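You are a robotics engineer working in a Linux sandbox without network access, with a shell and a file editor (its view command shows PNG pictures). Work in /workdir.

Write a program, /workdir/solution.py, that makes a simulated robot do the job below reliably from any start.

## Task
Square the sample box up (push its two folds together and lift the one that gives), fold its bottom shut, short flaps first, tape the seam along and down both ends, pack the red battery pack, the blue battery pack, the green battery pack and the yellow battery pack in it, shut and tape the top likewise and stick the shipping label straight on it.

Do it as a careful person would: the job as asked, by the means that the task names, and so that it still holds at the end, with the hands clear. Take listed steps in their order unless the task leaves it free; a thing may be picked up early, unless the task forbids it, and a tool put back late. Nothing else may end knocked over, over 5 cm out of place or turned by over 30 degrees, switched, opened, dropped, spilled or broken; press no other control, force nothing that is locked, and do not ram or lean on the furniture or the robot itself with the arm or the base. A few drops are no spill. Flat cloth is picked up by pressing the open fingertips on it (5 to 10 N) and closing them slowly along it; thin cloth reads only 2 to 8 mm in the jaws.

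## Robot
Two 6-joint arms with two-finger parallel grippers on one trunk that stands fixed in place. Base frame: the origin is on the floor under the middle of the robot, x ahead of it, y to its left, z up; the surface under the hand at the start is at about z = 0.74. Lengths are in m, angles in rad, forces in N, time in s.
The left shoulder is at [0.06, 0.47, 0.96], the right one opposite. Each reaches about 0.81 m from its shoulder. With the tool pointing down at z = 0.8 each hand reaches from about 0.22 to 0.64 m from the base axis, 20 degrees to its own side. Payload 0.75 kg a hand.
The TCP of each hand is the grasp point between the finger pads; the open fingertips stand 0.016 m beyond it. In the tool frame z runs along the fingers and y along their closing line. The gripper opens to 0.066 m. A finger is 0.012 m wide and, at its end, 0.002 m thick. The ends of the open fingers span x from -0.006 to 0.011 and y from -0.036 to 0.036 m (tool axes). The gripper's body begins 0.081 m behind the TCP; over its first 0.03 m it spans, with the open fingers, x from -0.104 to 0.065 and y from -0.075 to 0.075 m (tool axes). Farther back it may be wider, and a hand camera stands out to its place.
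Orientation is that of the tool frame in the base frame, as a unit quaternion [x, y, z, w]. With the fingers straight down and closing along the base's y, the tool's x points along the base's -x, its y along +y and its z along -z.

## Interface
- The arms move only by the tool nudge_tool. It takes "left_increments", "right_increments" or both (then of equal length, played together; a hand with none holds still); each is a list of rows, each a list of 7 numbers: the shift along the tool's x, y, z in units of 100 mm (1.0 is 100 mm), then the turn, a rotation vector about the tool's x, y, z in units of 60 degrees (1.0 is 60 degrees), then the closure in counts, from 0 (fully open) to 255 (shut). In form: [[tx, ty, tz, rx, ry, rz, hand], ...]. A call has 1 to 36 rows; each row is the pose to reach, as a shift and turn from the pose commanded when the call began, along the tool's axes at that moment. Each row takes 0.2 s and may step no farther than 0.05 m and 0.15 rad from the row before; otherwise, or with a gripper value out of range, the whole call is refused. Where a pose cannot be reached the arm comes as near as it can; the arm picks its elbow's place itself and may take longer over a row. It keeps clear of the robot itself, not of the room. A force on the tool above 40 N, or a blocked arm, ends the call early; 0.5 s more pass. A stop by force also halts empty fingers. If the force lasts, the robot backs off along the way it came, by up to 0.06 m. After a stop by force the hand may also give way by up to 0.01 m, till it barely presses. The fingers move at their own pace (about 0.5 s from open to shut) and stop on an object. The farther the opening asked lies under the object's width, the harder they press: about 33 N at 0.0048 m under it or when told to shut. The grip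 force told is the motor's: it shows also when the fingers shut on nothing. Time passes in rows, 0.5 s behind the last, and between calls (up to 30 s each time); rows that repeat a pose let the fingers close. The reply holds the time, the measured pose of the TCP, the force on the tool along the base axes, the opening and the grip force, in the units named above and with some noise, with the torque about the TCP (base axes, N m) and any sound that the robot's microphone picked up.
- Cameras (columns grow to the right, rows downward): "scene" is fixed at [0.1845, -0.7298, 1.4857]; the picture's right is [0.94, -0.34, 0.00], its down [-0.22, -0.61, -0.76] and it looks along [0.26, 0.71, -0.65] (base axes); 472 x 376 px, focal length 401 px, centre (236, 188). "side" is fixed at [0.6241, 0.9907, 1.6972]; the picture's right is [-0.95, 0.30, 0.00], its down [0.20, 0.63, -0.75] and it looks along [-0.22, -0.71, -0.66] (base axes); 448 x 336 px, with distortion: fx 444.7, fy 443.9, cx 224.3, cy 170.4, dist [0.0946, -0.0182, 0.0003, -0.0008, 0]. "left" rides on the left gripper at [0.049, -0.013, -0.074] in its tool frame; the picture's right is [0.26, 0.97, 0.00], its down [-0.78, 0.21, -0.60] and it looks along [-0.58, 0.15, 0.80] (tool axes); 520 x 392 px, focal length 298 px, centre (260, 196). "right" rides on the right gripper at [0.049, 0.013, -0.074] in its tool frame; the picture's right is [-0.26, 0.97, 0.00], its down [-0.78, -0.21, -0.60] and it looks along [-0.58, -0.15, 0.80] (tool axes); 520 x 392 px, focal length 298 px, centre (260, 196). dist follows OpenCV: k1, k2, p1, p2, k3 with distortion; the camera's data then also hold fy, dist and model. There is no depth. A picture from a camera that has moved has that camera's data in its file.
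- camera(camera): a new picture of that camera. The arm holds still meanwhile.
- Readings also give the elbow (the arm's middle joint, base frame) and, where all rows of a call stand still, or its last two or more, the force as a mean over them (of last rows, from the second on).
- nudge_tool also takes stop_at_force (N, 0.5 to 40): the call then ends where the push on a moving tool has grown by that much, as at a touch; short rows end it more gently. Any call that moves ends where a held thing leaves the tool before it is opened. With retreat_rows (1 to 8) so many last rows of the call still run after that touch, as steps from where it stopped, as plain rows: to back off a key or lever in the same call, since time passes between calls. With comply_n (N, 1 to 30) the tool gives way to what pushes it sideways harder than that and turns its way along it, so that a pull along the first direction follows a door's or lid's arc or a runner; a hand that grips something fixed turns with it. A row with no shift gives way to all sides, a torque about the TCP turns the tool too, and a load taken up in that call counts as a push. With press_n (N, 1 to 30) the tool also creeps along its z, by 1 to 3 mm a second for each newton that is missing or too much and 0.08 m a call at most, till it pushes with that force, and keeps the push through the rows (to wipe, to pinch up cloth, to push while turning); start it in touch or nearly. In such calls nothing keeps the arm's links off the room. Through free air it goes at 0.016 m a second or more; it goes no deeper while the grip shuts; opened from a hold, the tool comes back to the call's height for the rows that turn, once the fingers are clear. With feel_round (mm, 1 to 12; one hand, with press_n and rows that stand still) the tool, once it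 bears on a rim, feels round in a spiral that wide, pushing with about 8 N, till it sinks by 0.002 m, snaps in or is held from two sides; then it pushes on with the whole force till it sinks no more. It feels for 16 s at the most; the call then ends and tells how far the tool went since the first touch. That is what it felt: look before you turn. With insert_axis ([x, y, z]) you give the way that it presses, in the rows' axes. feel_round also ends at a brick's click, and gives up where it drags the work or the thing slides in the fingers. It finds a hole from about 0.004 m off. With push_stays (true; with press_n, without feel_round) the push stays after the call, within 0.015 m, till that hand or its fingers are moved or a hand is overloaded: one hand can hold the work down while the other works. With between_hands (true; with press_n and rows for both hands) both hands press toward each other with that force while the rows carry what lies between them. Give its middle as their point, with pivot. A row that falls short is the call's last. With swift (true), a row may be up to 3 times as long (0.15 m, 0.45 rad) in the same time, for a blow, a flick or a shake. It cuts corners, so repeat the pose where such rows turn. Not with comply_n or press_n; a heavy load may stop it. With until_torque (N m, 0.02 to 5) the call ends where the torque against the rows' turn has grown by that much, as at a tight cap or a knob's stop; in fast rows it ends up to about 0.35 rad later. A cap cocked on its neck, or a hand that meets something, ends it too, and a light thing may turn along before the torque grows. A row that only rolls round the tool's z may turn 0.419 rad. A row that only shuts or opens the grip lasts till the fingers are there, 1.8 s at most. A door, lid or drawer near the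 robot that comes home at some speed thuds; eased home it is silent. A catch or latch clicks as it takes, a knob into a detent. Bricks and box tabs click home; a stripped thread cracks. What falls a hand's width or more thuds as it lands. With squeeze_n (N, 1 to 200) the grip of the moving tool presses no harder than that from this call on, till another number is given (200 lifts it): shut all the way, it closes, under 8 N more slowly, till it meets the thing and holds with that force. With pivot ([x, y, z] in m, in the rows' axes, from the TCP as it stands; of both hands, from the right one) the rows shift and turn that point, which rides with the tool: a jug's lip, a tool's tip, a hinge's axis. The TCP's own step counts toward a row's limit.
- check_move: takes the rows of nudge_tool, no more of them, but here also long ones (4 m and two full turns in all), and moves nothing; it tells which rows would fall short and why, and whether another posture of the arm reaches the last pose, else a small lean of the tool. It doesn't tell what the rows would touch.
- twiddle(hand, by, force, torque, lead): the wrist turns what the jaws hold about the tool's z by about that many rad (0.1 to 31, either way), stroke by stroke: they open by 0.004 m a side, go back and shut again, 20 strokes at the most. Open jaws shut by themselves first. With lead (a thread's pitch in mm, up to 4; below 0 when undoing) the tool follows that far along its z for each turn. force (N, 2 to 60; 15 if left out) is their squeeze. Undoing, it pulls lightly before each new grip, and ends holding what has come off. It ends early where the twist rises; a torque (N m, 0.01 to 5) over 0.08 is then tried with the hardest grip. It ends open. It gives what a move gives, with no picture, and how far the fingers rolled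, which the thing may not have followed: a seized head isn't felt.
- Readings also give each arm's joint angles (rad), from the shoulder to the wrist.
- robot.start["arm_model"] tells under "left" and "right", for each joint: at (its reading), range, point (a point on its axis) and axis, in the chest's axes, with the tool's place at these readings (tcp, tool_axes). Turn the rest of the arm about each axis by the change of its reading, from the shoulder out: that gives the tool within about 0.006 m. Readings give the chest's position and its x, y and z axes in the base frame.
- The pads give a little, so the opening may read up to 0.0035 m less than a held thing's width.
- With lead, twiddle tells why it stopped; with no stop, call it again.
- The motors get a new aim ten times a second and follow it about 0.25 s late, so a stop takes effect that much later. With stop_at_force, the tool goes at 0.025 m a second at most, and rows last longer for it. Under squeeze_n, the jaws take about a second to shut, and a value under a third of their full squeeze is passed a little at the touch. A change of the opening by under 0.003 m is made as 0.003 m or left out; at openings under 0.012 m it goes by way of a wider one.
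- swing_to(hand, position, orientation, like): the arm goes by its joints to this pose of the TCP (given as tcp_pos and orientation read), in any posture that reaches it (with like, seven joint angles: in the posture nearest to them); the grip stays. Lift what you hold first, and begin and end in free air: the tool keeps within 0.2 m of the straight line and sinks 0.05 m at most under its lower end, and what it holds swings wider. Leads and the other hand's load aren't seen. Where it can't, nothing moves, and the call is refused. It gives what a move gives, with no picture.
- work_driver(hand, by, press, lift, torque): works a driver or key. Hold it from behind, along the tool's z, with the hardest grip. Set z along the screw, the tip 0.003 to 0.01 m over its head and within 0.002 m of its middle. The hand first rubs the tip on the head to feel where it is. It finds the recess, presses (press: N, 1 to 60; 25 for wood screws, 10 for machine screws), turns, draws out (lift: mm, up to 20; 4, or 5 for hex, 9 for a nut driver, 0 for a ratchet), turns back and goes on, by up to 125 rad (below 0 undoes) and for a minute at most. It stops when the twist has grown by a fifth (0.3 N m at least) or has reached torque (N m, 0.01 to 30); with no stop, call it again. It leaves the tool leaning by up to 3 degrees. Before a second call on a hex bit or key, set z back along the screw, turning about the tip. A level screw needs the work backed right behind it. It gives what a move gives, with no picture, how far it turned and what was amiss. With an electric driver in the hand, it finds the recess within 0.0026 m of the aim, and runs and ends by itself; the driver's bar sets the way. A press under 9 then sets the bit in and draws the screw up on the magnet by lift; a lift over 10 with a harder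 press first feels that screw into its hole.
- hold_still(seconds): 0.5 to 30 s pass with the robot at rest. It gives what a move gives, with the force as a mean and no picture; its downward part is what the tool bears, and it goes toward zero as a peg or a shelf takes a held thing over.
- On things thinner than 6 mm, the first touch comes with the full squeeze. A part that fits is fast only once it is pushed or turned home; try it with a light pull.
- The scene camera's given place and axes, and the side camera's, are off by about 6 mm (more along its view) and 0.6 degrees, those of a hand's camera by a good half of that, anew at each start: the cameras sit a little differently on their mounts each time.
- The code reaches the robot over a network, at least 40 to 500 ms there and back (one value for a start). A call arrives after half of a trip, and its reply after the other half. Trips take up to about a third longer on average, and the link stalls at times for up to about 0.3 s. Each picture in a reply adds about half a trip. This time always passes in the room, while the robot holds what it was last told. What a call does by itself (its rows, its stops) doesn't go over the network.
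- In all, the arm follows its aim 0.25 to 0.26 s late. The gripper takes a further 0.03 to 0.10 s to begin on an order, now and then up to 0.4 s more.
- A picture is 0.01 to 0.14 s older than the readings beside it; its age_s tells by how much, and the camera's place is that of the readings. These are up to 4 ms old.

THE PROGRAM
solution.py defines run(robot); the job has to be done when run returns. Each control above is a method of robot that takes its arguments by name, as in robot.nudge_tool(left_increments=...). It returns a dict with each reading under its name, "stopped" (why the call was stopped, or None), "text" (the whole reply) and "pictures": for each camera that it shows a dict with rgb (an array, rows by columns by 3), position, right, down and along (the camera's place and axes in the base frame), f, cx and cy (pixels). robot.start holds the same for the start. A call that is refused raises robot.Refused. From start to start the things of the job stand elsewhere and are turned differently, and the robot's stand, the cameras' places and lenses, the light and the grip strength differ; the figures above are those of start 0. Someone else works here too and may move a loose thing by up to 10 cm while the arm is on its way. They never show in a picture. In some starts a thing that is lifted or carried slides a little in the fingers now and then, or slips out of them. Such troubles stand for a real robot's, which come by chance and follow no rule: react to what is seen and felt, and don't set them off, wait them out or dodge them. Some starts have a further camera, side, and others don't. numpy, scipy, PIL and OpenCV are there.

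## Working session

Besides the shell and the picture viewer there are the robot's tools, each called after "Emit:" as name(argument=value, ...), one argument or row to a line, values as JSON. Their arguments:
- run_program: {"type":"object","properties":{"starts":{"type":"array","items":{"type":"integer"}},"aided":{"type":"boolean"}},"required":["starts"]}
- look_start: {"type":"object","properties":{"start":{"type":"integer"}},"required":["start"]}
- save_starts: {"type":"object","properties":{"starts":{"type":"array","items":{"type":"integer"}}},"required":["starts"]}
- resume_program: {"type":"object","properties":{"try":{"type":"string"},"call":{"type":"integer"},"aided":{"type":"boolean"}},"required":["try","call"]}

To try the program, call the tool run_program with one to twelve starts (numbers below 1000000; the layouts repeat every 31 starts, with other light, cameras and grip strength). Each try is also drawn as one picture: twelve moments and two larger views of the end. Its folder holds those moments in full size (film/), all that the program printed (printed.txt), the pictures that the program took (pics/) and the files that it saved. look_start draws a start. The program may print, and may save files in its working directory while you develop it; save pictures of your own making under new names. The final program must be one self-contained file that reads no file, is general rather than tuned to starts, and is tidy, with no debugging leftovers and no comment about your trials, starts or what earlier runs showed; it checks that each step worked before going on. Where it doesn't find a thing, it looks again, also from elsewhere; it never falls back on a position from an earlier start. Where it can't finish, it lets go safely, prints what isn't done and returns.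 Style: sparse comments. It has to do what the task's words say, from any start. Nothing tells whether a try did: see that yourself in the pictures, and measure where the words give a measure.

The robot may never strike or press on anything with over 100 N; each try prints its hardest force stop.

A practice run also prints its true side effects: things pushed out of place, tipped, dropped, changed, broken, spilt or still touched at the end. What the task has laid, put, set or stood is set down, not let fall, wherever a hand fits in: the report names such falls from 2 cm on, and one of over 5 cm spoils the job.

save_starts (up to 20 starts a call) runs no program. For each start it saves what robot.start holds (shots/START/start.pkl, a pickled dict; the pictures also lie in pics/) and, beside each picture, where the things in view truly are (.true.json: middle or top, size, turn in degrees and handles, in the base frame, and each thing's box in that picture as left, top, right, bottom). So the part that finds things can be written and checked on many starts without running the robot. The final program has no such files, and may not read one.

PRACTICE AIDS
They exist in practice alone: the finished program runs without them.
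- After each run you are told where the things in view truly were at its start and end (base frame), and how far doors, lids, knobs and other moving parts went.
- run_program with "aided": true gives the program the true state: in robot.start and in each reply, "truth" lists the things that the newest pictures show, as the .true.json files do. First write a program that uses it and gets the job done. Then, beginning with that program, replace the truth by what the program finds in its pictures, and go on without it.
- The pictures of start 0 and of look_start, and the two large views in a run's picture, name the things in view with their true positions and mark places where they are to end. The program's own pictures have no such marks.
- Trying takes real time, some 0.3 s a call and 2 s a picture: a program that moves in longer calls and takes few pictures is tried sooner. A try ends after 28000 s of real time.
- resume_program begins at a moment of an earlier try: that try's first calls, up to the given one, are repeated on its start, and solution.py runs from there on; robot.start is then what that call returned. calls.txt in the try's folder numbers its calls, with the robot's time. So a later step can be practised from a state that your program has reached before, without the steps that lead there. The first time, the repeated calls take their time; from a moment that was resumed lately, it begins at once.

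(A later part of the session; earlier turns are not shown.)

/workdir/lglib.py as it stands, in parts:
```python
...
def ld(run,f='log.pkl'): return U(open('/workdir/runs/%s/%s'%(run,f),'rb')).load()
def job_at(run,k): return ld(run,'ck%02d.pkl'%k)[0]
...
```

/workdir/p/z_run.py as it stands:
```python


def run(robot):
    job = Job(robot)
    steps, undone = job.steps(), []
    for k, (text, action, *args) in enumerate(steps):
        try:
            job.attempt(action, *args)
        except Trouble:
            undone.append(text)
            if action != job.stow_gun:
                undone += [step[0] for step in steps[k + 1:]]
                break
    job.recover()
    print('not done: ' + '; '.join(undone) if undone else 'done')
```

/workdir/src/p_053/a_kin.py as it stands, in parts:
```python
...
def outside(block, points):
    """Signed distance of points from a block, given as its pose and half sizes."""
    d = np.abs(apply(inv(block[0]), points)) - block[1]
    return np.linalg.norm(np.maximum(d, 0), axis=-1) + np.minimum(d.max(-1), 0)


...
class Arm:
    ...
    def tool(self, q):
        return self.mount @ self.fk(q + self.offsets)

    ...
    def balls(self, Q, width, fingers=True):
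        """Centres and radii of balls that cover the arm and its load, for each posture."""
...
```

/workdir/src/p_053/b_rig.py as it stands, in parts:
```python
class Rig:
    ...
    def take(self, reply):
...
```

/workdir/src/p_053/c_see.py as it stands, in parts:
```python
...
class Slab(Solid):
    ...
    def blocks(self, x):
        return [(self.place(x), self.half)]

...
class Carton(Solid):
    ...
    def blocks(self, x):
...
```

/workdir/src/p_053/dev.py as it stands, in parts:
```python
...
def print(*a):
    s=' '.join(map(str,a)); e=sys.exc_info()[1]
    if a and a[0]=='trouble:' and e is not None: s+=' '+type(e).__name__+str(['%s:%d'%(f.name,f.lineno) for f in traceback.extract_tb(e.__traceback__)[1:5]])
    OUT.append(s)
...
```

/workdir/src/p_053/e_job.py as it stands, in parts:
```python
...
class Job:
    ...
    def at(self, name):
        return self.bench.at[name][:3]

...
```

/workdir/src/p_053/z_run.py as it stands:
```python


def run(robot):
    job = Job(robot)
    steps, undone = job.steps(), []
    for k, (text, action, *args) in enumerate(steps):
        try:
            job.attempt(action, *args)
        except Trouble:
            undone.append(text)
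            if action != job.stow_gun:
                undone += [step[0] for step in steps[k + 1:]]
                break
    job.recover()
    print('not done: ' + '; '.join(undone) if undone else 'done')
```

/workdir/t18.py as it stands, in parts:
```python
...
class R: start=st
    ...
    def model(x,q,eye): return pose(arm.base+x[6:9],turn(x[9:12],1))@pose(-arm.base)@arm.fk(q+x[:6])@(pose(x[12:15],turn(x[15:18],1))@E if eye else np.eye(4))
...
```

View /workdir/v/a.png

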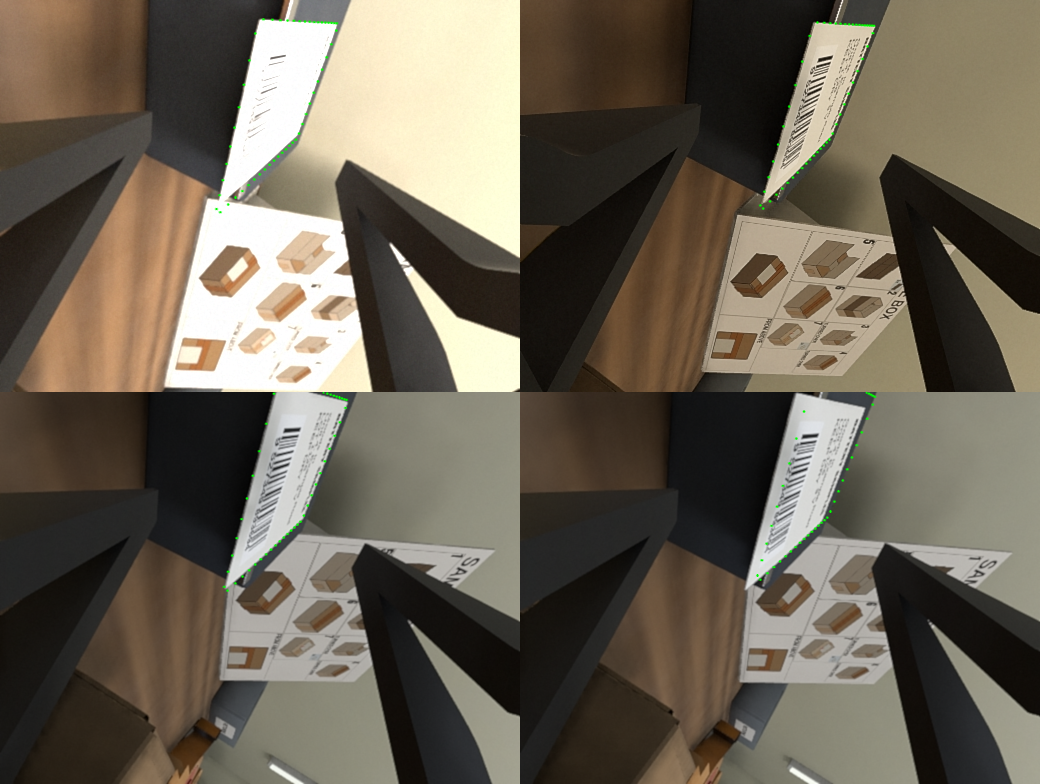

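```bash
cd /workdir; cat > t45.py <<'E'
exec(open('lglib.py').read())
run='053_start17'; L,F=ld(run); job=job_at(run,22); rig=job.rig; arm=rig.arm['left']
for n in (838,839,840,862):
    e=[e for e in L if e['n']==n][0]; rig.take(e['reply'])
    for q in (rig.q['left'],e['goal']['left']):
        c,r=arm.balls(q,0.066); d={k:min((outside(b,c[0])-r).min() for b in B) for k,B in rig.blocks.items() if B}
        dd=np.min([outside(b,c[0])-r for b in rig.blocks['box']],0)
        print(n,q.round(2),arm.tool(q)[:3,3].round(3),arm.tool(q)[:3,2].round(2),arm.tool(q)[:3,0].round(2),{k:round(v,3) for k,v in d.items() if v<0.03},dd.argmin(),c[0][dd.argmin()].round(3))
print(job.bench.at['box'],job.bench.model['box'].other_end)
E
python3 t45.py; sed -n '/== 15/,$p' runs/053_start24/out.txt | head -24 | cut -c1-150; sed -n '/== 1 /,$p' runs/053_start29/out.txt | head -24 | cut -c1-150; A=0 B=6 python3 t33.py 053_start13
```

```text
838 [ 0.92  0.7   1.49 -1.47  0.84  0.55] [0.526 0.087 0.891] [ 0.91  0.04 -0.42] [-0.05  1.   -0.02] {'box': np.float64(0.021)} 5 [0.465 0.087 0.869]
838 [ 0.92  0.71  1.5  -1.48  0.84  0.55] [0.526 0.093 0.883] [ 0.91  0.04 -0.42] [-0.05  1.   -0.  ] {'box': np.float64(0.018)} 5 [0.465 0.093 0.861]
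839 [ 0.9   0.8   1.41 -1.57  0.82  0.64] [0.548 0.078 0.872] [ 0.93  0.01 -0.37] [-0.03  1.   -0.05] {'box': np.float64(0.0), 'label': np.float64(0.029)} 6 [0.447 0.074 0.854]
839 [ 0.89  0.84  1.44 -1.55  0.82  0.64] [0.544 0.094 0.834] [ 0.91  0.04 -0.42] [-0.05  1.    0.  ] {'box': np.float64(0.001)} 6 [0.442 0.089 0.821]
840 [ 0.9   0.8   1.4  -1.56  0.82  0.64] [0.549 0.079 0.872] [ 0.93  0.01 -0.37] [-0.04  1.   -0.05] {'box': np.float64(-0.001), 'label': np.float64(0.029)} 6 [0.447 0.074 0.853]
840 [ 0.89  0.84  1.44 -1.55  0.82  0.64] [0.544 0.094 0.834] [ 0.91  0.04 -0.42] [-0.05  1.    0.  ] {'box': np.float64(0.001)} 6 [0.442 0.089 0.821]
862 [ 0.89  0.84  1.44 -1.55  0.82  0.63] [0.544 0.095 0.834] [ 0.9   0.05 -0.42] [-0.05  1.    0.01] {'box': np.float64(0.002)} 6 [0.442 0.09  0.821]
862 [ 0.89  0.83  1.44 -1.55  0.82  0.64] [0.544 0.094 0.836] [ 0.91  0.04 -0.42] [-0.05  1.   -0.  ] {'box': np.float64(0.002)} 6 [0.442 0.09  0.823]
[ 0.3662 -0.0148  0.0147 -0.0009 -0.0418  1.5708  1.5708  1.5708  1.5708] 1.5707963267948966
== 15 pack the blue battery pack [514] t=1159
  [520] box k=0 looks=1 share 0.74 at 365.8 -18.3 1.6 -0.3 -2.4 -38.3 -42.7 0.1 -0.3 | err 0.2 -0.2 -0.1 -0.4 0.0 2.3 -0.1 0.1 -0.6
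  [526] blue k=0 looks=1 share 0.99 at 300.7 199.6 0.6 -0.8 | err 0.2 0.1 -0.3 -0.8
  [534] near blue False share 0.21 moved -0.4 -0.0 -0.4 0.0
  [541] blue k=0 looks=1 share 0.88 at 314.1 122.1 1.2 -0.5 | err -0.2 -0.4 0.4 -0.5
  [549] near blue True share 1.00 moved 0.6 -0.8 -0.3 -0.2
  [558] blue k=0 looks=1 share 0.88 at 301.4 139.9 0.1 -0.8 | err 0.0 -0.7 0.2 -0.8
  [565] near blue True share 0.97 moved -0.0 -0.9 -0.1 0.1
  [574] blue k=0 looks=1 share 0.83 at 301.2 157.6 -1.3 -0.8 | err -0.2 0.1 -0.2 -0.8
  [580] near blue True share 0.97 moved -0.6 0.7 -0.1 -0.1
trouble: the blue pack cannot be packed Trouble['pack:1452']
  [593] box k=0 looks=1 share 0.75 at 365.9 -18.0 1.6 -0.6 -2.5 -38.2 -42.7 0.2 -0.3 | err 0.4 0.1 -0.0 -0.6 -0.1 2.4 -0.1 0.2 -0.6
  [599] box k=0 looks=1 share 0.73 at 366.2 -18.1 1.6 -1.0 -2.4 -38.4 -40.5 -0.2 -0.6 | err 0.6 0.0 -0.0 -1.0 0.1 2.2 2.1 -0.2 -0.9
  [605] blue k=0 looks=1 share 0.98 at 320.6 148.3 -0.2 -0.8 | err 0.2 -0.2 -0.1 -0.8
  [613] near blue True share 0.94 moved 0.2 -1.1 -0.2 -0.2
  [625] blue k=0 looks=1 share 0.94 at 335.4 126.3 0.7 -0.6 | err 0.1 -0.2 -0.2 -0.6
  [633] near blue True share 0.97 moved 0.3 -0.8 -0.1 -0.0
  [645] blue k=0 looks=1 share 0.90 at 351.9 139.3 0.2 -0.2 | err -0.4 -0.1 0.3 -0.2
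  [653] near blue True share 0.91 moved 0.3 -0.7 -0.1 -0.3
  [665] blue k=0 looks=1 share 0.96 at 369.8 127.7 0.5 -0.3 | err 0.4 -0.7 -0.3 -0.3
  [670] near blue True share 0.97 moved 0.2 -0.9 -0.2 -0.2
trouble: the blue pack cannot be packed Trouble['pack:1452']
  [686] box k=0 looks=1 share 0.74 at 365.8 -18.1 1.6 -0.4 -2.5 -38.2 -42.7 0.0 -0.4 | err 0.3 -0.0 -0.1 -0.4 -0.0 2.4 -0.1 0.0 -0.7
  [695] box k=0 looks=1 share 0.73 at 366.0 -17.9 1.7 -0.6 -2.4 -38.3 -40.6 -0.1 -0.4 | err 0.4 0.2 0.0 -0.6 0.0 2.3 2.0 -0.1 -0.7
== 1 clear the place for the box [70] t=133
  [76] yellow k=0 looks=1 share 0.80 at 481.2 180.2 4.5 -0.0 | err 0.1 0.1 -0.1 -0.0
  [83] near yellow True share 0.97 moved 0.0 -0.1 0.0 -0.1
  [98] yellow k=0 looks=1 share 0.78 at 338.1 269.2 90.1 -0.2 | err -0.0 0.5 -0.5 -0.2
  [104] blue k=0 looks=1 share 0.95 at 336.3 173.8 -2.5 -0.9 | err 0.2 0.2 -0.1 -0.9
  [111] near blue True share 1.00 moved -0.1 -0.1 -0.1 -0.0
  [128] blue k=0 looks=1 share 0.96 at 302.4 357.9 -0.3 -0.9 | err 0.1 -0.4 0.1 -0.9
  [134] red k=0 looks=1 share 0.88 at 401.4 76.3 -22.0 -0.5 | err 0.3 0.0 -0.6 -0.5
  [142] near red True share 1.00 moved -0.3 0.6 0.1 -0.2
  [159] red k=0 looks=1 share 0.74 at 278.7 200.3 -90.1 -0.3 | err -0.1 0.3 -0.7 -0.3
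== 2 bring the box to its place [160] t=315
  [166] box k=0 looks=1 share 0.49 at 414.2 -184.4 -89.5 1.4 87.9 -0.1 -0.0 0.0 -0.1 | err -0.6 1.2 -0.1 1.4 -0.0 -0.1 -0.0 0.0 -0.1
  [174] near box True share 0.42 moved 2.1 0.1 -0.3 -0.0
  [184] box k=0 looks=1 share 0.45 at 375.9 -160.5 -91.6 1.8 87.9 -0.1 -0.0 0.0 -0.1 | err -0.6 -3.5 0.1 1.8 -0.0 -0.1 -0.0 0.0 -0.1
== 3 fetch the far packs [185] t=362
  [191] green k=0 looks=1 share 0.94 at 603.3 -19.4 79.8 -1.9 | err 0.2 0.3 0.2 -1.9
trouble: the green is out of reach Trouble['tidy:1419', 'set_aside:1407', 'drag:1475']
  [201] box k=0 looks=1 share 0.47 at 375.8 -156.0 -91.7 1.4 87.9 -0.1 -0.0 0.0 -0.1 | err -0.7 1.0 0.0 1.4 -0.1 -0.1 -0.0 0.0 -0.1
  [207] green k=0 looks=1 share 0.97 at 603.7 -19.0 79.8 -2.6 | err 0.6 0.7 0.2 -2.6
trouble: the green is out of reach Trouble['tidy:1419', 'set_aside:1407', 'drag:1475']
  [217] box k=0 looks=1 share 0.47 at 375.7 -155.9 -91.7 1.0 87.9 -0.1 -0.0 0.0 -0.1 | err -0.8 1.1 -0.0 1.1 -0.1 -0.1 -0.0 0.0 -0.1
  [223] green k=0 looks=1 share 0.97 at 604.0 -19.0 79.8 -2.9 | err 0.9 0.6 0.3 -2.9
trouble: the green is out of reach Trouble['tidy:1419', 'set_aside:1407', 'drag:1475']
  [233] box k=0 looks=1 share 0.44 at 375.9 -155.9 -91.8 1.0 87.9 -0.1 -0.1 0.0 -0.1 | err -0.6 1.1 -0.0 1.0 -0.1 -0.1 -0.1 0.0 -0.1
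053_start13 440 [-1.  0. -0.] [[0.9300000071525574, 0.9300000071525574, 0.4300000071525574], [1.0199999809265137, 1.0099999904632568, 0.4300000071525574], [1.2999999523162842, 1.3300000429153442, 0.46000000834465027]]
053_start13 443 [ 1. -0.  0.] [[nan, 0.45, 0.68], [nan, nan, 0.66], [0.550000011920929, 0.550000011920929, 0.5600000023841858]]
053_start13 786 [-1. -0. -0.] [[0.9900000095367432, 1.0, 0.4399999976158142], [1.0399999618530273, 1.0299999713897705, 0.4399999976158142], [0.9700000286102295, 1.0499999523162842, 0.44999998807907104]]
053_start13 789 [1. 0. 0.] [[1.090000033378601, 1.100000023841858, 0.4399999976158142], [1.0199999809265137, 1.0199999809265137, 0.4300000071525574], [0.9399999976158142, 0.6899999976158142, 0.550000011920929]]
053_start13 802 [-1. -0. -0.] [[0.9900000095367432, 1.0, 0.4399999976158142], [1.0399999618530273, 1.0399999618530273, 0.44999998807907104], [0.9900000095367432, 1.0800000429153442, 0.44999998807907104]]
053_start13 805 [1. 0. 0.] [[1.1200000047683716, 1.1100000143051147, 0.4399999976158142], [1.0199999809265137, 1.0299999713897705, 0.4399999976158142], [0.9599999785423279, 0.699999988079071, 0.5600000023841858]]
```

```bash
cd /workdir; wc -l p/*.py; cat mkf.sh mk.sh; cat ed.py
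```

```text
   241 p/a_kin.py
   263 p/b_rig.py
   411 p/c_see.py
   128 p/d_cal.py
    35 p/dense.py
   167 p/dev.py
  1124 p/e_job.py
    32 p/x1.py
    15 p/z_run.py
  2416 total
#!/bin/sh
cd /workdir/p; cat [a-h]_*.py z_run.py > ../solution.py; python3 -m py_compile ../solution.py
#!/bin/sh
# usage: mk.sh "python statement that sets CFG"
cd /workdir/p; cat [a-h]_*.py dev.py > ../solution.py; echo "$1" >> ../solution.py; python3 -m py_compile ../solution.py
def sub(f,a,b):
    f='/workdir/p/'+f; s=open(f).read(); assert s.count(a)==1,(f,s.count(a),a); open(f,'w').write(s.replace(a,b))
def cut(f,a,b,new):
    f='/workdir/p/'+f; s=open(f).read(); i=s.index(a); j=s.index(b,i+1) if b else len(s); open(f,'w').write(s[:i]+new+s[j:])
```

```bash
cd /workdir; sed -n 1,420p p/e_job.py
```

```text
# ---------------------------------------------------------------- the job

PACKS = 'red', 'blue', 'green', 'yellow'
FLAT_STATION = np.array([0.375, -0.125, rad(-90)])
FOLD_STATION = np.array([0.365, -0.045, rad(90)])
TAPE_STATION = np.array([0.362, -0.04, 0])
PACK_STATION = np.array([0.365, -0.015, rad(2)])
WORK_AREA = flat(0.36, -0.14, 0), (0.15, 0.235, 1)
HALF_LENGTH, HALF_WIDTH = Carton.LONG + Carton.BOARD, Carton.WIDE + Carton.BOARD
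SURVEY = {'left': [[-0.43, 0.46, 1.76, 1.05, 1.83, 0.33], [0.18, -0.12, 2.21, 1.17, 0.63, 0.8],
                   [-0.18, 0.9, 0.92, 1.21, 1.79, 1.51], [0.31, 0.81, 0.83, 1.1, 1.19, 1.62],
                   [1.19, 0.75, 0.73, -0.37, 1.66, 2.35], [1.32, 0.36, 1.27, -0.22, 1.68, 1.35],
                   [0.98, -0.1, 2.42, -1.92, 0.52, -0.39], [1.35, -0.42, 2.39, -1.03, 0.76, -1.27],
                   [1.3, 0.96, 0.66, -1.1, 1.85, -1.86], [0.21, 0.39, 1.34, 0.43, 1.64, -1.08],
                   [0.82, 0.19, 1.59, -0.26, 1.78, -0.61]],
          'right': [[0.54, -0.13, 2.4, 1.71, 0.45, -0.16], [0.04, 0.83, 0.81, 1.1, 1.87, 0.85],
                    [0.13, -0.11, 2.15, 0.74, 0.37, 2.58], [1.29, 0.08, 2.03, -0.75, 0.35, 2.57],
                    [0.34, 0.98, 0.52, 0.77, 1.58, 2.57], [1.33, 0.7, 0.57, -0.18, 1.93, 1.05],
                    [1.07, -0.03, 2.41, -1.97, 0.47, -0.27], [1.17, 0.98, 0.53, -0.93, 1.8, -1.09],
                    [0.99, 0.46, 1.28, -0.41, 1.92, -1.16], [0.27, 0.87, 0.76, 0.77, 1.8, -0.22],
                    [-0.09, 0.01, 1.77, 0.11, 1.45, 0.69]]}


def up(T, height):
    return shift(T, Z * height)


def dots(half, spacing=0.02):
    """Points spread over a level rectangle."""
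    return np.array(list(product(*[np.linspace(-w, w, int(2 * w / spacing) + 2) for w in half[:2]], [0])))


class Bench:
    """Where the things on the table are, as last seen."""

    def __init__(self, rig):
        self.rig, self.model, self.at = rig, {}, {}

    def note(self, name, model, x):
        self.model[name], self.at[name] = model, np.array(x, float)
        self.rig.blocks[name] = model.bulk(self.at[name])

    def place(self, name):
        return self.model[name].place(self.at[name])

    def scan(self):
        rig, shots = self.rig, []
        for h in HANDS:
            rig.park(h)
        for h in HANDS:
            for q in np.array(SURVEY[h]):
                if rig.room(h, q)[0] > 0:
                    rig.go(h, q)
                    view, q = rig.shoot(h)
                    shots.append((h, q, view))
            rig.park(h)
        return shots

    def survey(self):
        rig, shots = self.rig, self.scan()
        calibrate(rig.arm, shots)
        views = [view for *_, view in shots]
        things = {'box': (FlatCarton(), np.r_[FLAT_STATION, FlatCarton.REST]), 'gun': (Gun(), [0.45, -0.55, 0, 0]),
                  'label': (Label(), [0.6, 0.1, 0, 0]), **{name: (Pack(name), [0.45, 0.1, 0, 0]) for name in PACKS}}
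        fits = {name: model.fit(views, np.array(x, float), 0.45) for name, (model, x) in things.items()}
        heights = [snap(views, things[name][0], x, np.r_[0.01, 0.01, 0.1, 0.02, [0.002] * (len(x) - 4)],
                        (10, 7, 5, 3, 2, 2))[0][[0, 1, 3]] for name, (x, _) in fits.items()]
        self.level(np.array(heights), views)
        for name, (x, _) in fits.items():
            self.note(name, things[name][0], things[name][0].refine(views, x * (np.arange(len(x)) != 3))[0])
        grid, wood, seen = top_view(views, 'brown', TABLE, 0.005)
        bare = (wood > 0.6) & seen
        for name in ('box',) + PACKS:
            bare |= outside(rig.blocks[name][0], grid) < 0.012
        self.bare = cv2.distanceTransform(cv2.morphologyEx(bare.astype(np.uint8), cv2.MORPH_CLOSE, np.ones((3, 3))),
                                          cv2.DIST_L2, 5) * 0.005
        rig.floor = 0.79

    def level(self, heights, views):
        """Corrects the calibration so that the things lie on a level table at its height."""
        A = np.c_[np.ones(len(heights)), heights[:, 0] - 0.45, heights[:, 1]]
        z, sx, sy = least_squares(lambda p: np.r_[(A @ p - heights[:, 2]) / 0.001, p / [0.02, 0.015, 0.015]],
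                                  np.zeros(3), loss='soft_l1').x
        M = inv(up(about(np.array([0.45, 0, TABLE]), turn([sy, -sx, 0], 1)), z))
        for arm in self.rig.arm.values():
            arm.mount = M @ arm.mount
        for view in views:
            view.place = M @ view.place

    def find(self, name, *guesses, hands=HANDS):
        """Looks at a thing, from new places if need be; guesses are (model, parameters). Tells which one holds."""
        guesses = [(model, np.array(x, float)) for model, x in guesses or [(self.model[name], self.at[name])]]
        self.rig.blocks[name] = [block for model, x in guesses for block in model.bulk(x)]
        enough = guesses[0][0].enough
        for attempt in range(3):
            views = self.watch(*guesses[0], hands, attempt) if attempt < 2 else [view for *_, view in self.scan()]
            fits = [(*model.fit(views, x, 0.01), k) for k, (model, x) in enumerate(guesses)]
            x, score, k = max(fits, key=lambda fit: fit[1])
            if score < enough + 0.2:
                fits += [(*guesses[i][0].fit(views, guesses[i][1], 0.14 if attempt < 2 else 0.6), i)
                         for i in {0, 1 % len(guesses), k, len(guesses) - 1}]
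                x, score, k = max(fits, key=lambda fit: fit[1])
            if score > enough:
                self.note(name, guesses[k][0], x)
                return k
        raise Trouble('the %s is not to be seen' % name)

    def watch(self, model, x, hands, attempt):
        """A view for each of the hands from its side, by the other hand if it cannot get there."""
        target, far, views = model.place(x)[:3, 3], (0.24 if isinstance(model, Slab) else 0.37) + 0.04 * attempt, []
        for h, k in zip(hands, (1, -1)):
            way = lean([0.55 + k * (0.5 - attempt), -SIDE[h], 0], 35) if len(hands) > 1 or attempt else None
            if hands == [h, h]:
                way = lean([k, (0.6 * attempt - 0.3) * SIDE[h], 0], 16)
            try:
                views.append(self.rig.look(h, target, way, far))
            except Trouble:
                self.rig.park(h)
                views.append(self.rig.look(OTHER[h], target, way, far))
        return views

    def unmoved(self, name, h):
        """A last look from just over the thing."""
        view = self.rig.shoot(h)[0]
        model, before = self.model[name], self.at[name]
        x, share = snap([view], model, before, model.spread * 0.3, (12, 8, 5, 3, 3))
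        return share * model.likeness([view], x) > 0.6 * model.enough + 0.04 and np.linalg.norm((x - before)[:2]) < 0.005

    def room(self, points, skip=(), blocks=()):
        """How far points on the table are from the things."""
        blocks = list(blocks) + [block for name in self.model if name not in skip for block in self.rig.blocks[name]]
        return np.min([np.min([outside(block, points + Z * z) for z in (0.01, 0.075)], 0) for block in blocks], 0)

    def bareness(self, points):
        """How far points on the table are from its edges and from the things that are no part of the job."""
        return sample(self.bare, ((points - ground_map(TABLE, 0.005)[0, 0]) / 0.005)[..., 1::-1])


class Job:
    def __init__(self, robot):
        self.rig = Rig(robot)
        self.bench = Bench(self.rig)
        self.holding, self.packed, self.expected = {}, [], []
        self.berth, self.gun_home, self.gun_handled = None, None, False

    def attempt(self, action, *args):
        for count in range(4):
            try:
                if count and 'box' in self.bench.at:
                    self.find_box()
                    if self.berth is not None:
                        self.slide_box(self.berth)
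                return action(*args)
            except (Trouble, ValueError, ArithmeticError, IndexError, cv2.error) as trouble:
                print('trouble:', trouble)
                self.recover()
        raise Trouble('four attempts have failed')

    def recover(self):
        """Sets down what is held and takes the hands away."""
        for h in HANDS:
            self.rig.arm[h].point = TIP
            with suppress(Trouble):
                self.lift(h)
        for h in HANDS:
            with suppress(Trouble):
                if h in self.holding:
                    self.holding.pop(h)()
                self.rig.park(h)

    def lift(self, h):
        rig = self.rig
        for rise in (0.1, 0.05, 0.02):
            q = rig.arm[h].moved(rig.goal[h], rise * unit(Z - 0.5 * rig.aim(h)[:3, 2] * [1, 1, 0]))
            if rig.arm[h].margin(q) > 0:
                return rig.sweep(h, q, step=0.015)

    # ------------------------------------------------------------ packs

    def nearer(self, point):
        return min(HANDS, key=lambda h: np.linalg.norm(point - self.rig.arm[h].base))

    def find_pack(self, name):
        """It may also lie higher or lower than was thought. Should it stand on edge, it is laid down."""
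        bench = self.bench
        for _ in range(4):
            heights = [bench.model[name].height] + [Pack.THICK * k for k in (1, 2, 3)]
            models = [Pack(name, z) for k, z in enumerate(heights) if k == 0 or abs(z - heights[0]) > 0.01]
            k = bench.find(name, *[(model, bench.at[name]) for model in models + [PackOnEdge(name)]],
                           hands=[self.nearer(bench.place(name)[:3, 3])] * 2)
            if k < len(models):
                return
            self.lay_down(name, Pack(name), 0, 0.042)
        raise Trouble('the %s pack does not lie down' % name)

    def lay_down(self, name, model, along, height):
        """Tips a thing that stands on edge over to its left, with the fingertips."""
        rig, T, options = self.rig, flat(*self.at(name)), []
        for h, heading, tilt, k in product(HANDS, (X, -X, Y, -Y), (10, 35), (1, -1)):
            path = [T @ tip([along, y * height, height + z], lean(heading, tilt), k * np.cross(heading, Z))
                    for y, z in ((-0.8, 0.06), (-0.7, 0), (0.5, 0), (0.5, 0.06))]
            options.append((h, path, tilt / 30))
        option, q = self.easiest(options, [name])
        if not option:
            raise Trouble('the %s is out of reach' % name)
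        rig.park(OTHER[option[0]])
        rig.go(option[0], q, SHUT)
        rig.settle(option[0])
        rig.follow({option[0]: option[1][1:]}, step=0.006)
        self.bench.note(name, model, np.r_[plan(T @ pose(0.85 * height * Y)), 0])

    def grips(self, name, pitches):
        """Tool poses relative to the pack, and their costs."""
        P = self.bench.place(name)
        for pitch, k, along in product(pitches, (1, -1), (0, -0.015, 0.015)):
            tips = apply(P, [[along + x, y, -0.01] for x in (-0.008, 0.008) for y in (-0.038, 0.038)])
            crowding = max(0, 0.006 - self.bench.room(tips, [name]).min())
            yield tip([along, 0, -0.005], lean(X, pitch), k * Y), abs(pitch) / 40 + 25 * abs(along) + 150 * crowding

    def upright_reach(self, points, h):
        return np.linalg.norm((points - self.rig.arm[h].base)[..., :2], axis=-1) < 0.57

    def table_spots(self, name, h, aside=True):
        """Costs, poses and heights for a pack in easy reach and, if it is to lie aside, out of the way of the work."""
        bench, here = self.bench, self.at(name)
        spots = np.array(list(product(np.arange(0.23, 0.62, 0.01), np.arange(-0.4, 0.45, 0.01), np.arange(6) * np.pi / 6)))
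        middles = spots * [1, 1, 0] + Z * TABLE
        good = self.upright_reach(middles, h) & (np.linalg.norm(spots[:, :2] - here[:2], axis=1) > 0.02)
        good &= self.label_room(middles) > 0.07
        good &= (outside(self.open_box(), middles) > 0.09) | (not aside)
        spots, middles = spots[good], middles[good]
        spots[:, 2] = here[2] + wrap(spots[:, 2] - here[2], np.pi)
        body, fingers = (local @ turn(Z, spots[:, 2]).transpose(0, 2, 1) + middles[:, None]
                         for local in (dots(bench.model[name].half), dots((0.008, 0.04), 1)))
        room = np.min([bench.room(body, [name], [WORK_AREA] * aside).min(1), bench.bareness(body).min(1) - 0.003,
                       bench.room(fingers, [name]).min(1), bench.bareness(fingers).min(1)], 0)
        cost = np.linalg.norm((spots - here) * [1, 1, 0.03], axis=1) + 6 * np.maximum(0, 0.015 - room)
        return [(cost[k], spots[k], Pack.THICK) for k in np.argsort(cost) if room[k] > 0.003]

    def free_spots(self, name, h):
        """A few places out of the way, on the table or on a pack that is to be packed later."""
        found = self.table_spots(name, h)[:24:6]
        for base in PACKS[PACKS.index(name) + 1:]:
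            x, height = self.at(base), self.bench.model[base].height + Pack.THICK
            x = np.r_[x[:2], self.at(name)[2] + wrap(x[2] - self.at(name)[2], np.pi)]
            if not self.in_the_way(base) and self.upright_reach(x * [1, 1, 0], h) and not self.covered(base):
                found.append((0.1 + 10 * height + 3 * max(0, 0.2 - x[1]), x, height))
        return found

    def covered(self, name):
        return any(self.bench.model[other].height > self.bench.model[name].height
                   and np.linalg.norm(self.at(other)[:2] - self.at(name)[:2]) < 0.03 for other in PACKS)

    def at(self, name):
        return self.bench.at[name][:3]

    def label_room(self, points):
        return self.bench.room(points, ('box', 'gun') + PACKS)

    def in_the_way(self, name):
        P = self.bench.place(name)
        return (outside(WORK_AREA, apply(P, dots(self.bench.model[name].half))).min() < 0
                or outside(self.open_box(), P[:3, 3]) < 0.08)

    def easiest(self, options, skip=()):
        """Of options (hand, path, cost, ...): the one that is easiest to do, and its first posture."""
        found = []
        for h in HANDS:
            own = [option for option in options if option[0] == h]
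            try:
                k, q, cost = self.rig.choose(h, [option[1] for option in own], [option[2] for option in own],
                                             (*skip, OTHER[h]))
                found.append((cost, own[k], q))
            except Trouble:
                pass
        return min(found, key=lambda e: e[0])[1:] if found else (None, None)

    def approach(self, name, option, q):
        """Brings the hand to the second pose of its path and checks that the thing is still there."""
        rig, (h, path, *_) = self.rig, option
        rig.park(OTHER[h])
        rig.go(h, q, OPEN)
        rig.follow({h: path[1]})
        rig.settle(h)
        if self.bench.unmoved(name, h):
            return True
        rig.follow({h: path[0]})
        return False

    def carry(self, name, option, q):
        """Takes a pack along a path: over, near, grip, ..., near, down. Tells whether it was there to be taken."""
        rig, (h, path, _, model, x) = self.rig, option
        if not self.approach(name, option, q):
            return False
        rig.follow({h: path[2]}, step=0.01)
        rig.settle(h, tries=1, near=0.002)
        rig.jaws(h, SHUT)
        held = inv(path[2]) @ self.bench.place(name)

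        def gripped():
            return 0.044 < rig.width[h] < 0.056

        def set_down(*way):
            for T in way[:-1]:
                if not gripped():
                    raise Trouble('the %s pack is not in the fingers' % name)
                rig.follow({h: T})
            rig.settle(h)
            rig.follow({h: up(way[-1], -0.002)}, step=0.004, rest=1)

        def let_go():
            rig.arm[h].carry()
            rig.jaws(h, OPEN)

        rig.arm[h].carry([[k * 0.035, 0, 0.01, 0.032] for k in (-1, 0, 1)], 1.8)
        try:
            set_down(*path[3:])
        except Trouble as trouble:
            print('trouble:', trouble)
            rig.wait(1)
            if gripped():
                set_down(*[up(T, 0.925 - T[2, 3]) for T in (rig.aim(h), path[2])], up(path[2], 0.008), path[2])
            self.bench.note(name, self.bench.model[name], np.r_[plan(rig.now(h) @ held), 0])
            let_go()
            self.lift(h)
            return False
        self.bench.note(name, model, np.r_[x, 0])
        let_go()
        rig.follow({h: path[-2:-4:-1]})
        return True

    def carries(self, name, goals):
        """Options for carrying a pack to the goals, low over the other packs, or over the label if that is near."""
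        P, grips = self.bench.place(name), list(self.grips(name, (0, -12, 12, -25, 25, -40, 40)))
        low = TABLE + 0.03 + max(self.bench.model[other].height for other in PACKS if other not in self.packed)
        for h, cost, x, height in goals:
            D = flat(*x, TABLE + height - Pack.THICK / 2)
            way = np.linspace(P[:3, 3], D[:3, 3], 15) * [1, 1, 0] + Z * TABLE
            level = low if self.label_room(way).min() > 0.07 else TABLE + 0.11
            for L, more in grips:
                A, E = P @ L, D @ L
                high = [up(T, level - S[2, 3]) for T, S in ((A, P), (E, D))]
                yield h, [up(A, 0.08), up(A, 0.035), A, *high, up(E, 0.008), E], 4 * cost + more, Pack(name, height), x

    def set_aside(self, name):
        """Where no hand can do it at once, the pack is carried or dragged to a place from which one can."""
        goals = [(h, *spot) for h in HANDS for spot in self.free_spots(name, h)]
        if not goals:
            raise Trouble('there is no room for the %s pack' % name)
        relays = self.table_spots(name, min(goals, key=lambda goal: goal[1])[0], not self.in_the_way(name))
        for choices in (goals, [(h, *spot) for h in HANDS for spot in relays[:48:12]]):
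            option, q = self.easiest(list(self.carries(name, choices)), [name])
            if option:
                return self.carry(name, option, q)

        def effort(spot):
            way = np.vstack([apply(flat(*x), dots(self.bench.model[name].half)) for x in np.linspace(self.at(name), spot[1], 9)])
            return spot[0] + 30 * max(0, 0.003 - self.bench.room(way, [name]).min())

        if not relays:
            raise Trouble('there is no room for the %s pack' % name)
        return self.drag(name, [min(relays[:600:3], key=effort)[1]])

    def tidy(self, needed):
        """Sets packs aside, the last to be packed first, so that they can lie on one another if room is short."""
        for _ in range(12):
            names = [name for name in PACKS[::-1] if needed(name) and not self.covered(name)]
            if not names:
                return
            name = next((name for name in names if any(self.free_spots(name, h) for h in HANDS)), None)
            if name is None:
                raise Trouble('there is no room for the packs')
            self.find_pack(name)
            if needed(name) and self.set_aside(name):
                self.find_pack(name)
        raise Trouble('the packs cannot be set aside')

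    def far_off(self, name):
        x = self.at(name) * [1, 1, 0]
        return min(np.linalg.norm((x - arm.base)[:2]) for arm in self.rig.arm.values()) > 0.585

    def pack(self, name):
        """The packs go crosswise in one stack, between the short flaps."""
        bench = self.bench
        if self.in_box(name):
            return
        self.find_box()
        top, a, b = self.rim()
        model = Pack(name, Carton.BOARD + Pack.THICK * (len(self.packed) + 1))
        x = np.r_[top[:2], np.arctan2(b[1], b[0])]
        for _ in range(4):
            self.find_pack(name)
            options = []
            for h, k, (L, cost) in product(HANDS, (1, -1), self.grips(name, [0])):
                A = bench.place(name) @ L
                D = tip(np.r_[top[:2], TABLE + model.height - 0.015], -Z, k * a)
                over = [up(shift(D, b * SIDE[h] * y), z - D[2, 3]) for y, z in ((0.07, 0.935), (0, 0.875))]
                out = up(shift(A, (self.rig.arm[h].base - A[:3, 3]) * [0.08, 0.08, 0]), 0.925 - A[2, 3])
                options.append((h, [up(A, 0.08), up(A, 0.035), A, up(A, 0.05), out, *over, up(D, 0.008), D], cost, model, x))
            option, q = self.easiest(options, [name])
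            if not option:
                self.set_aside(name)
            elif self.carry(name, option, q):
                self.rig.follow({option[0]: option[1][5]})
            if self.in_box(name):
                return
        raise Trouble('the %s pack cannot be packed' % name)

    def in_box(self, name):
        """Looks into the box if the pack was last known to be near it."""
        middle = flat(*self.at('box'), TABLE + 0.05)
        if np.linalg.norm((self.at(name) - self.at('box'))[:2]) < 0.16:
            view = self.rig.look('left', middle[:3, 3], -Z, 0.3)
            points = apply(middle, dots((0.1, 0.065), 0.004))
            if sample(shade(view.rgb, name) * view.free, view.project(points)).mean() > 0.04:
                self.packed.append(name)
                self.rig.blocks[name] = []
        return name in self.packed
```

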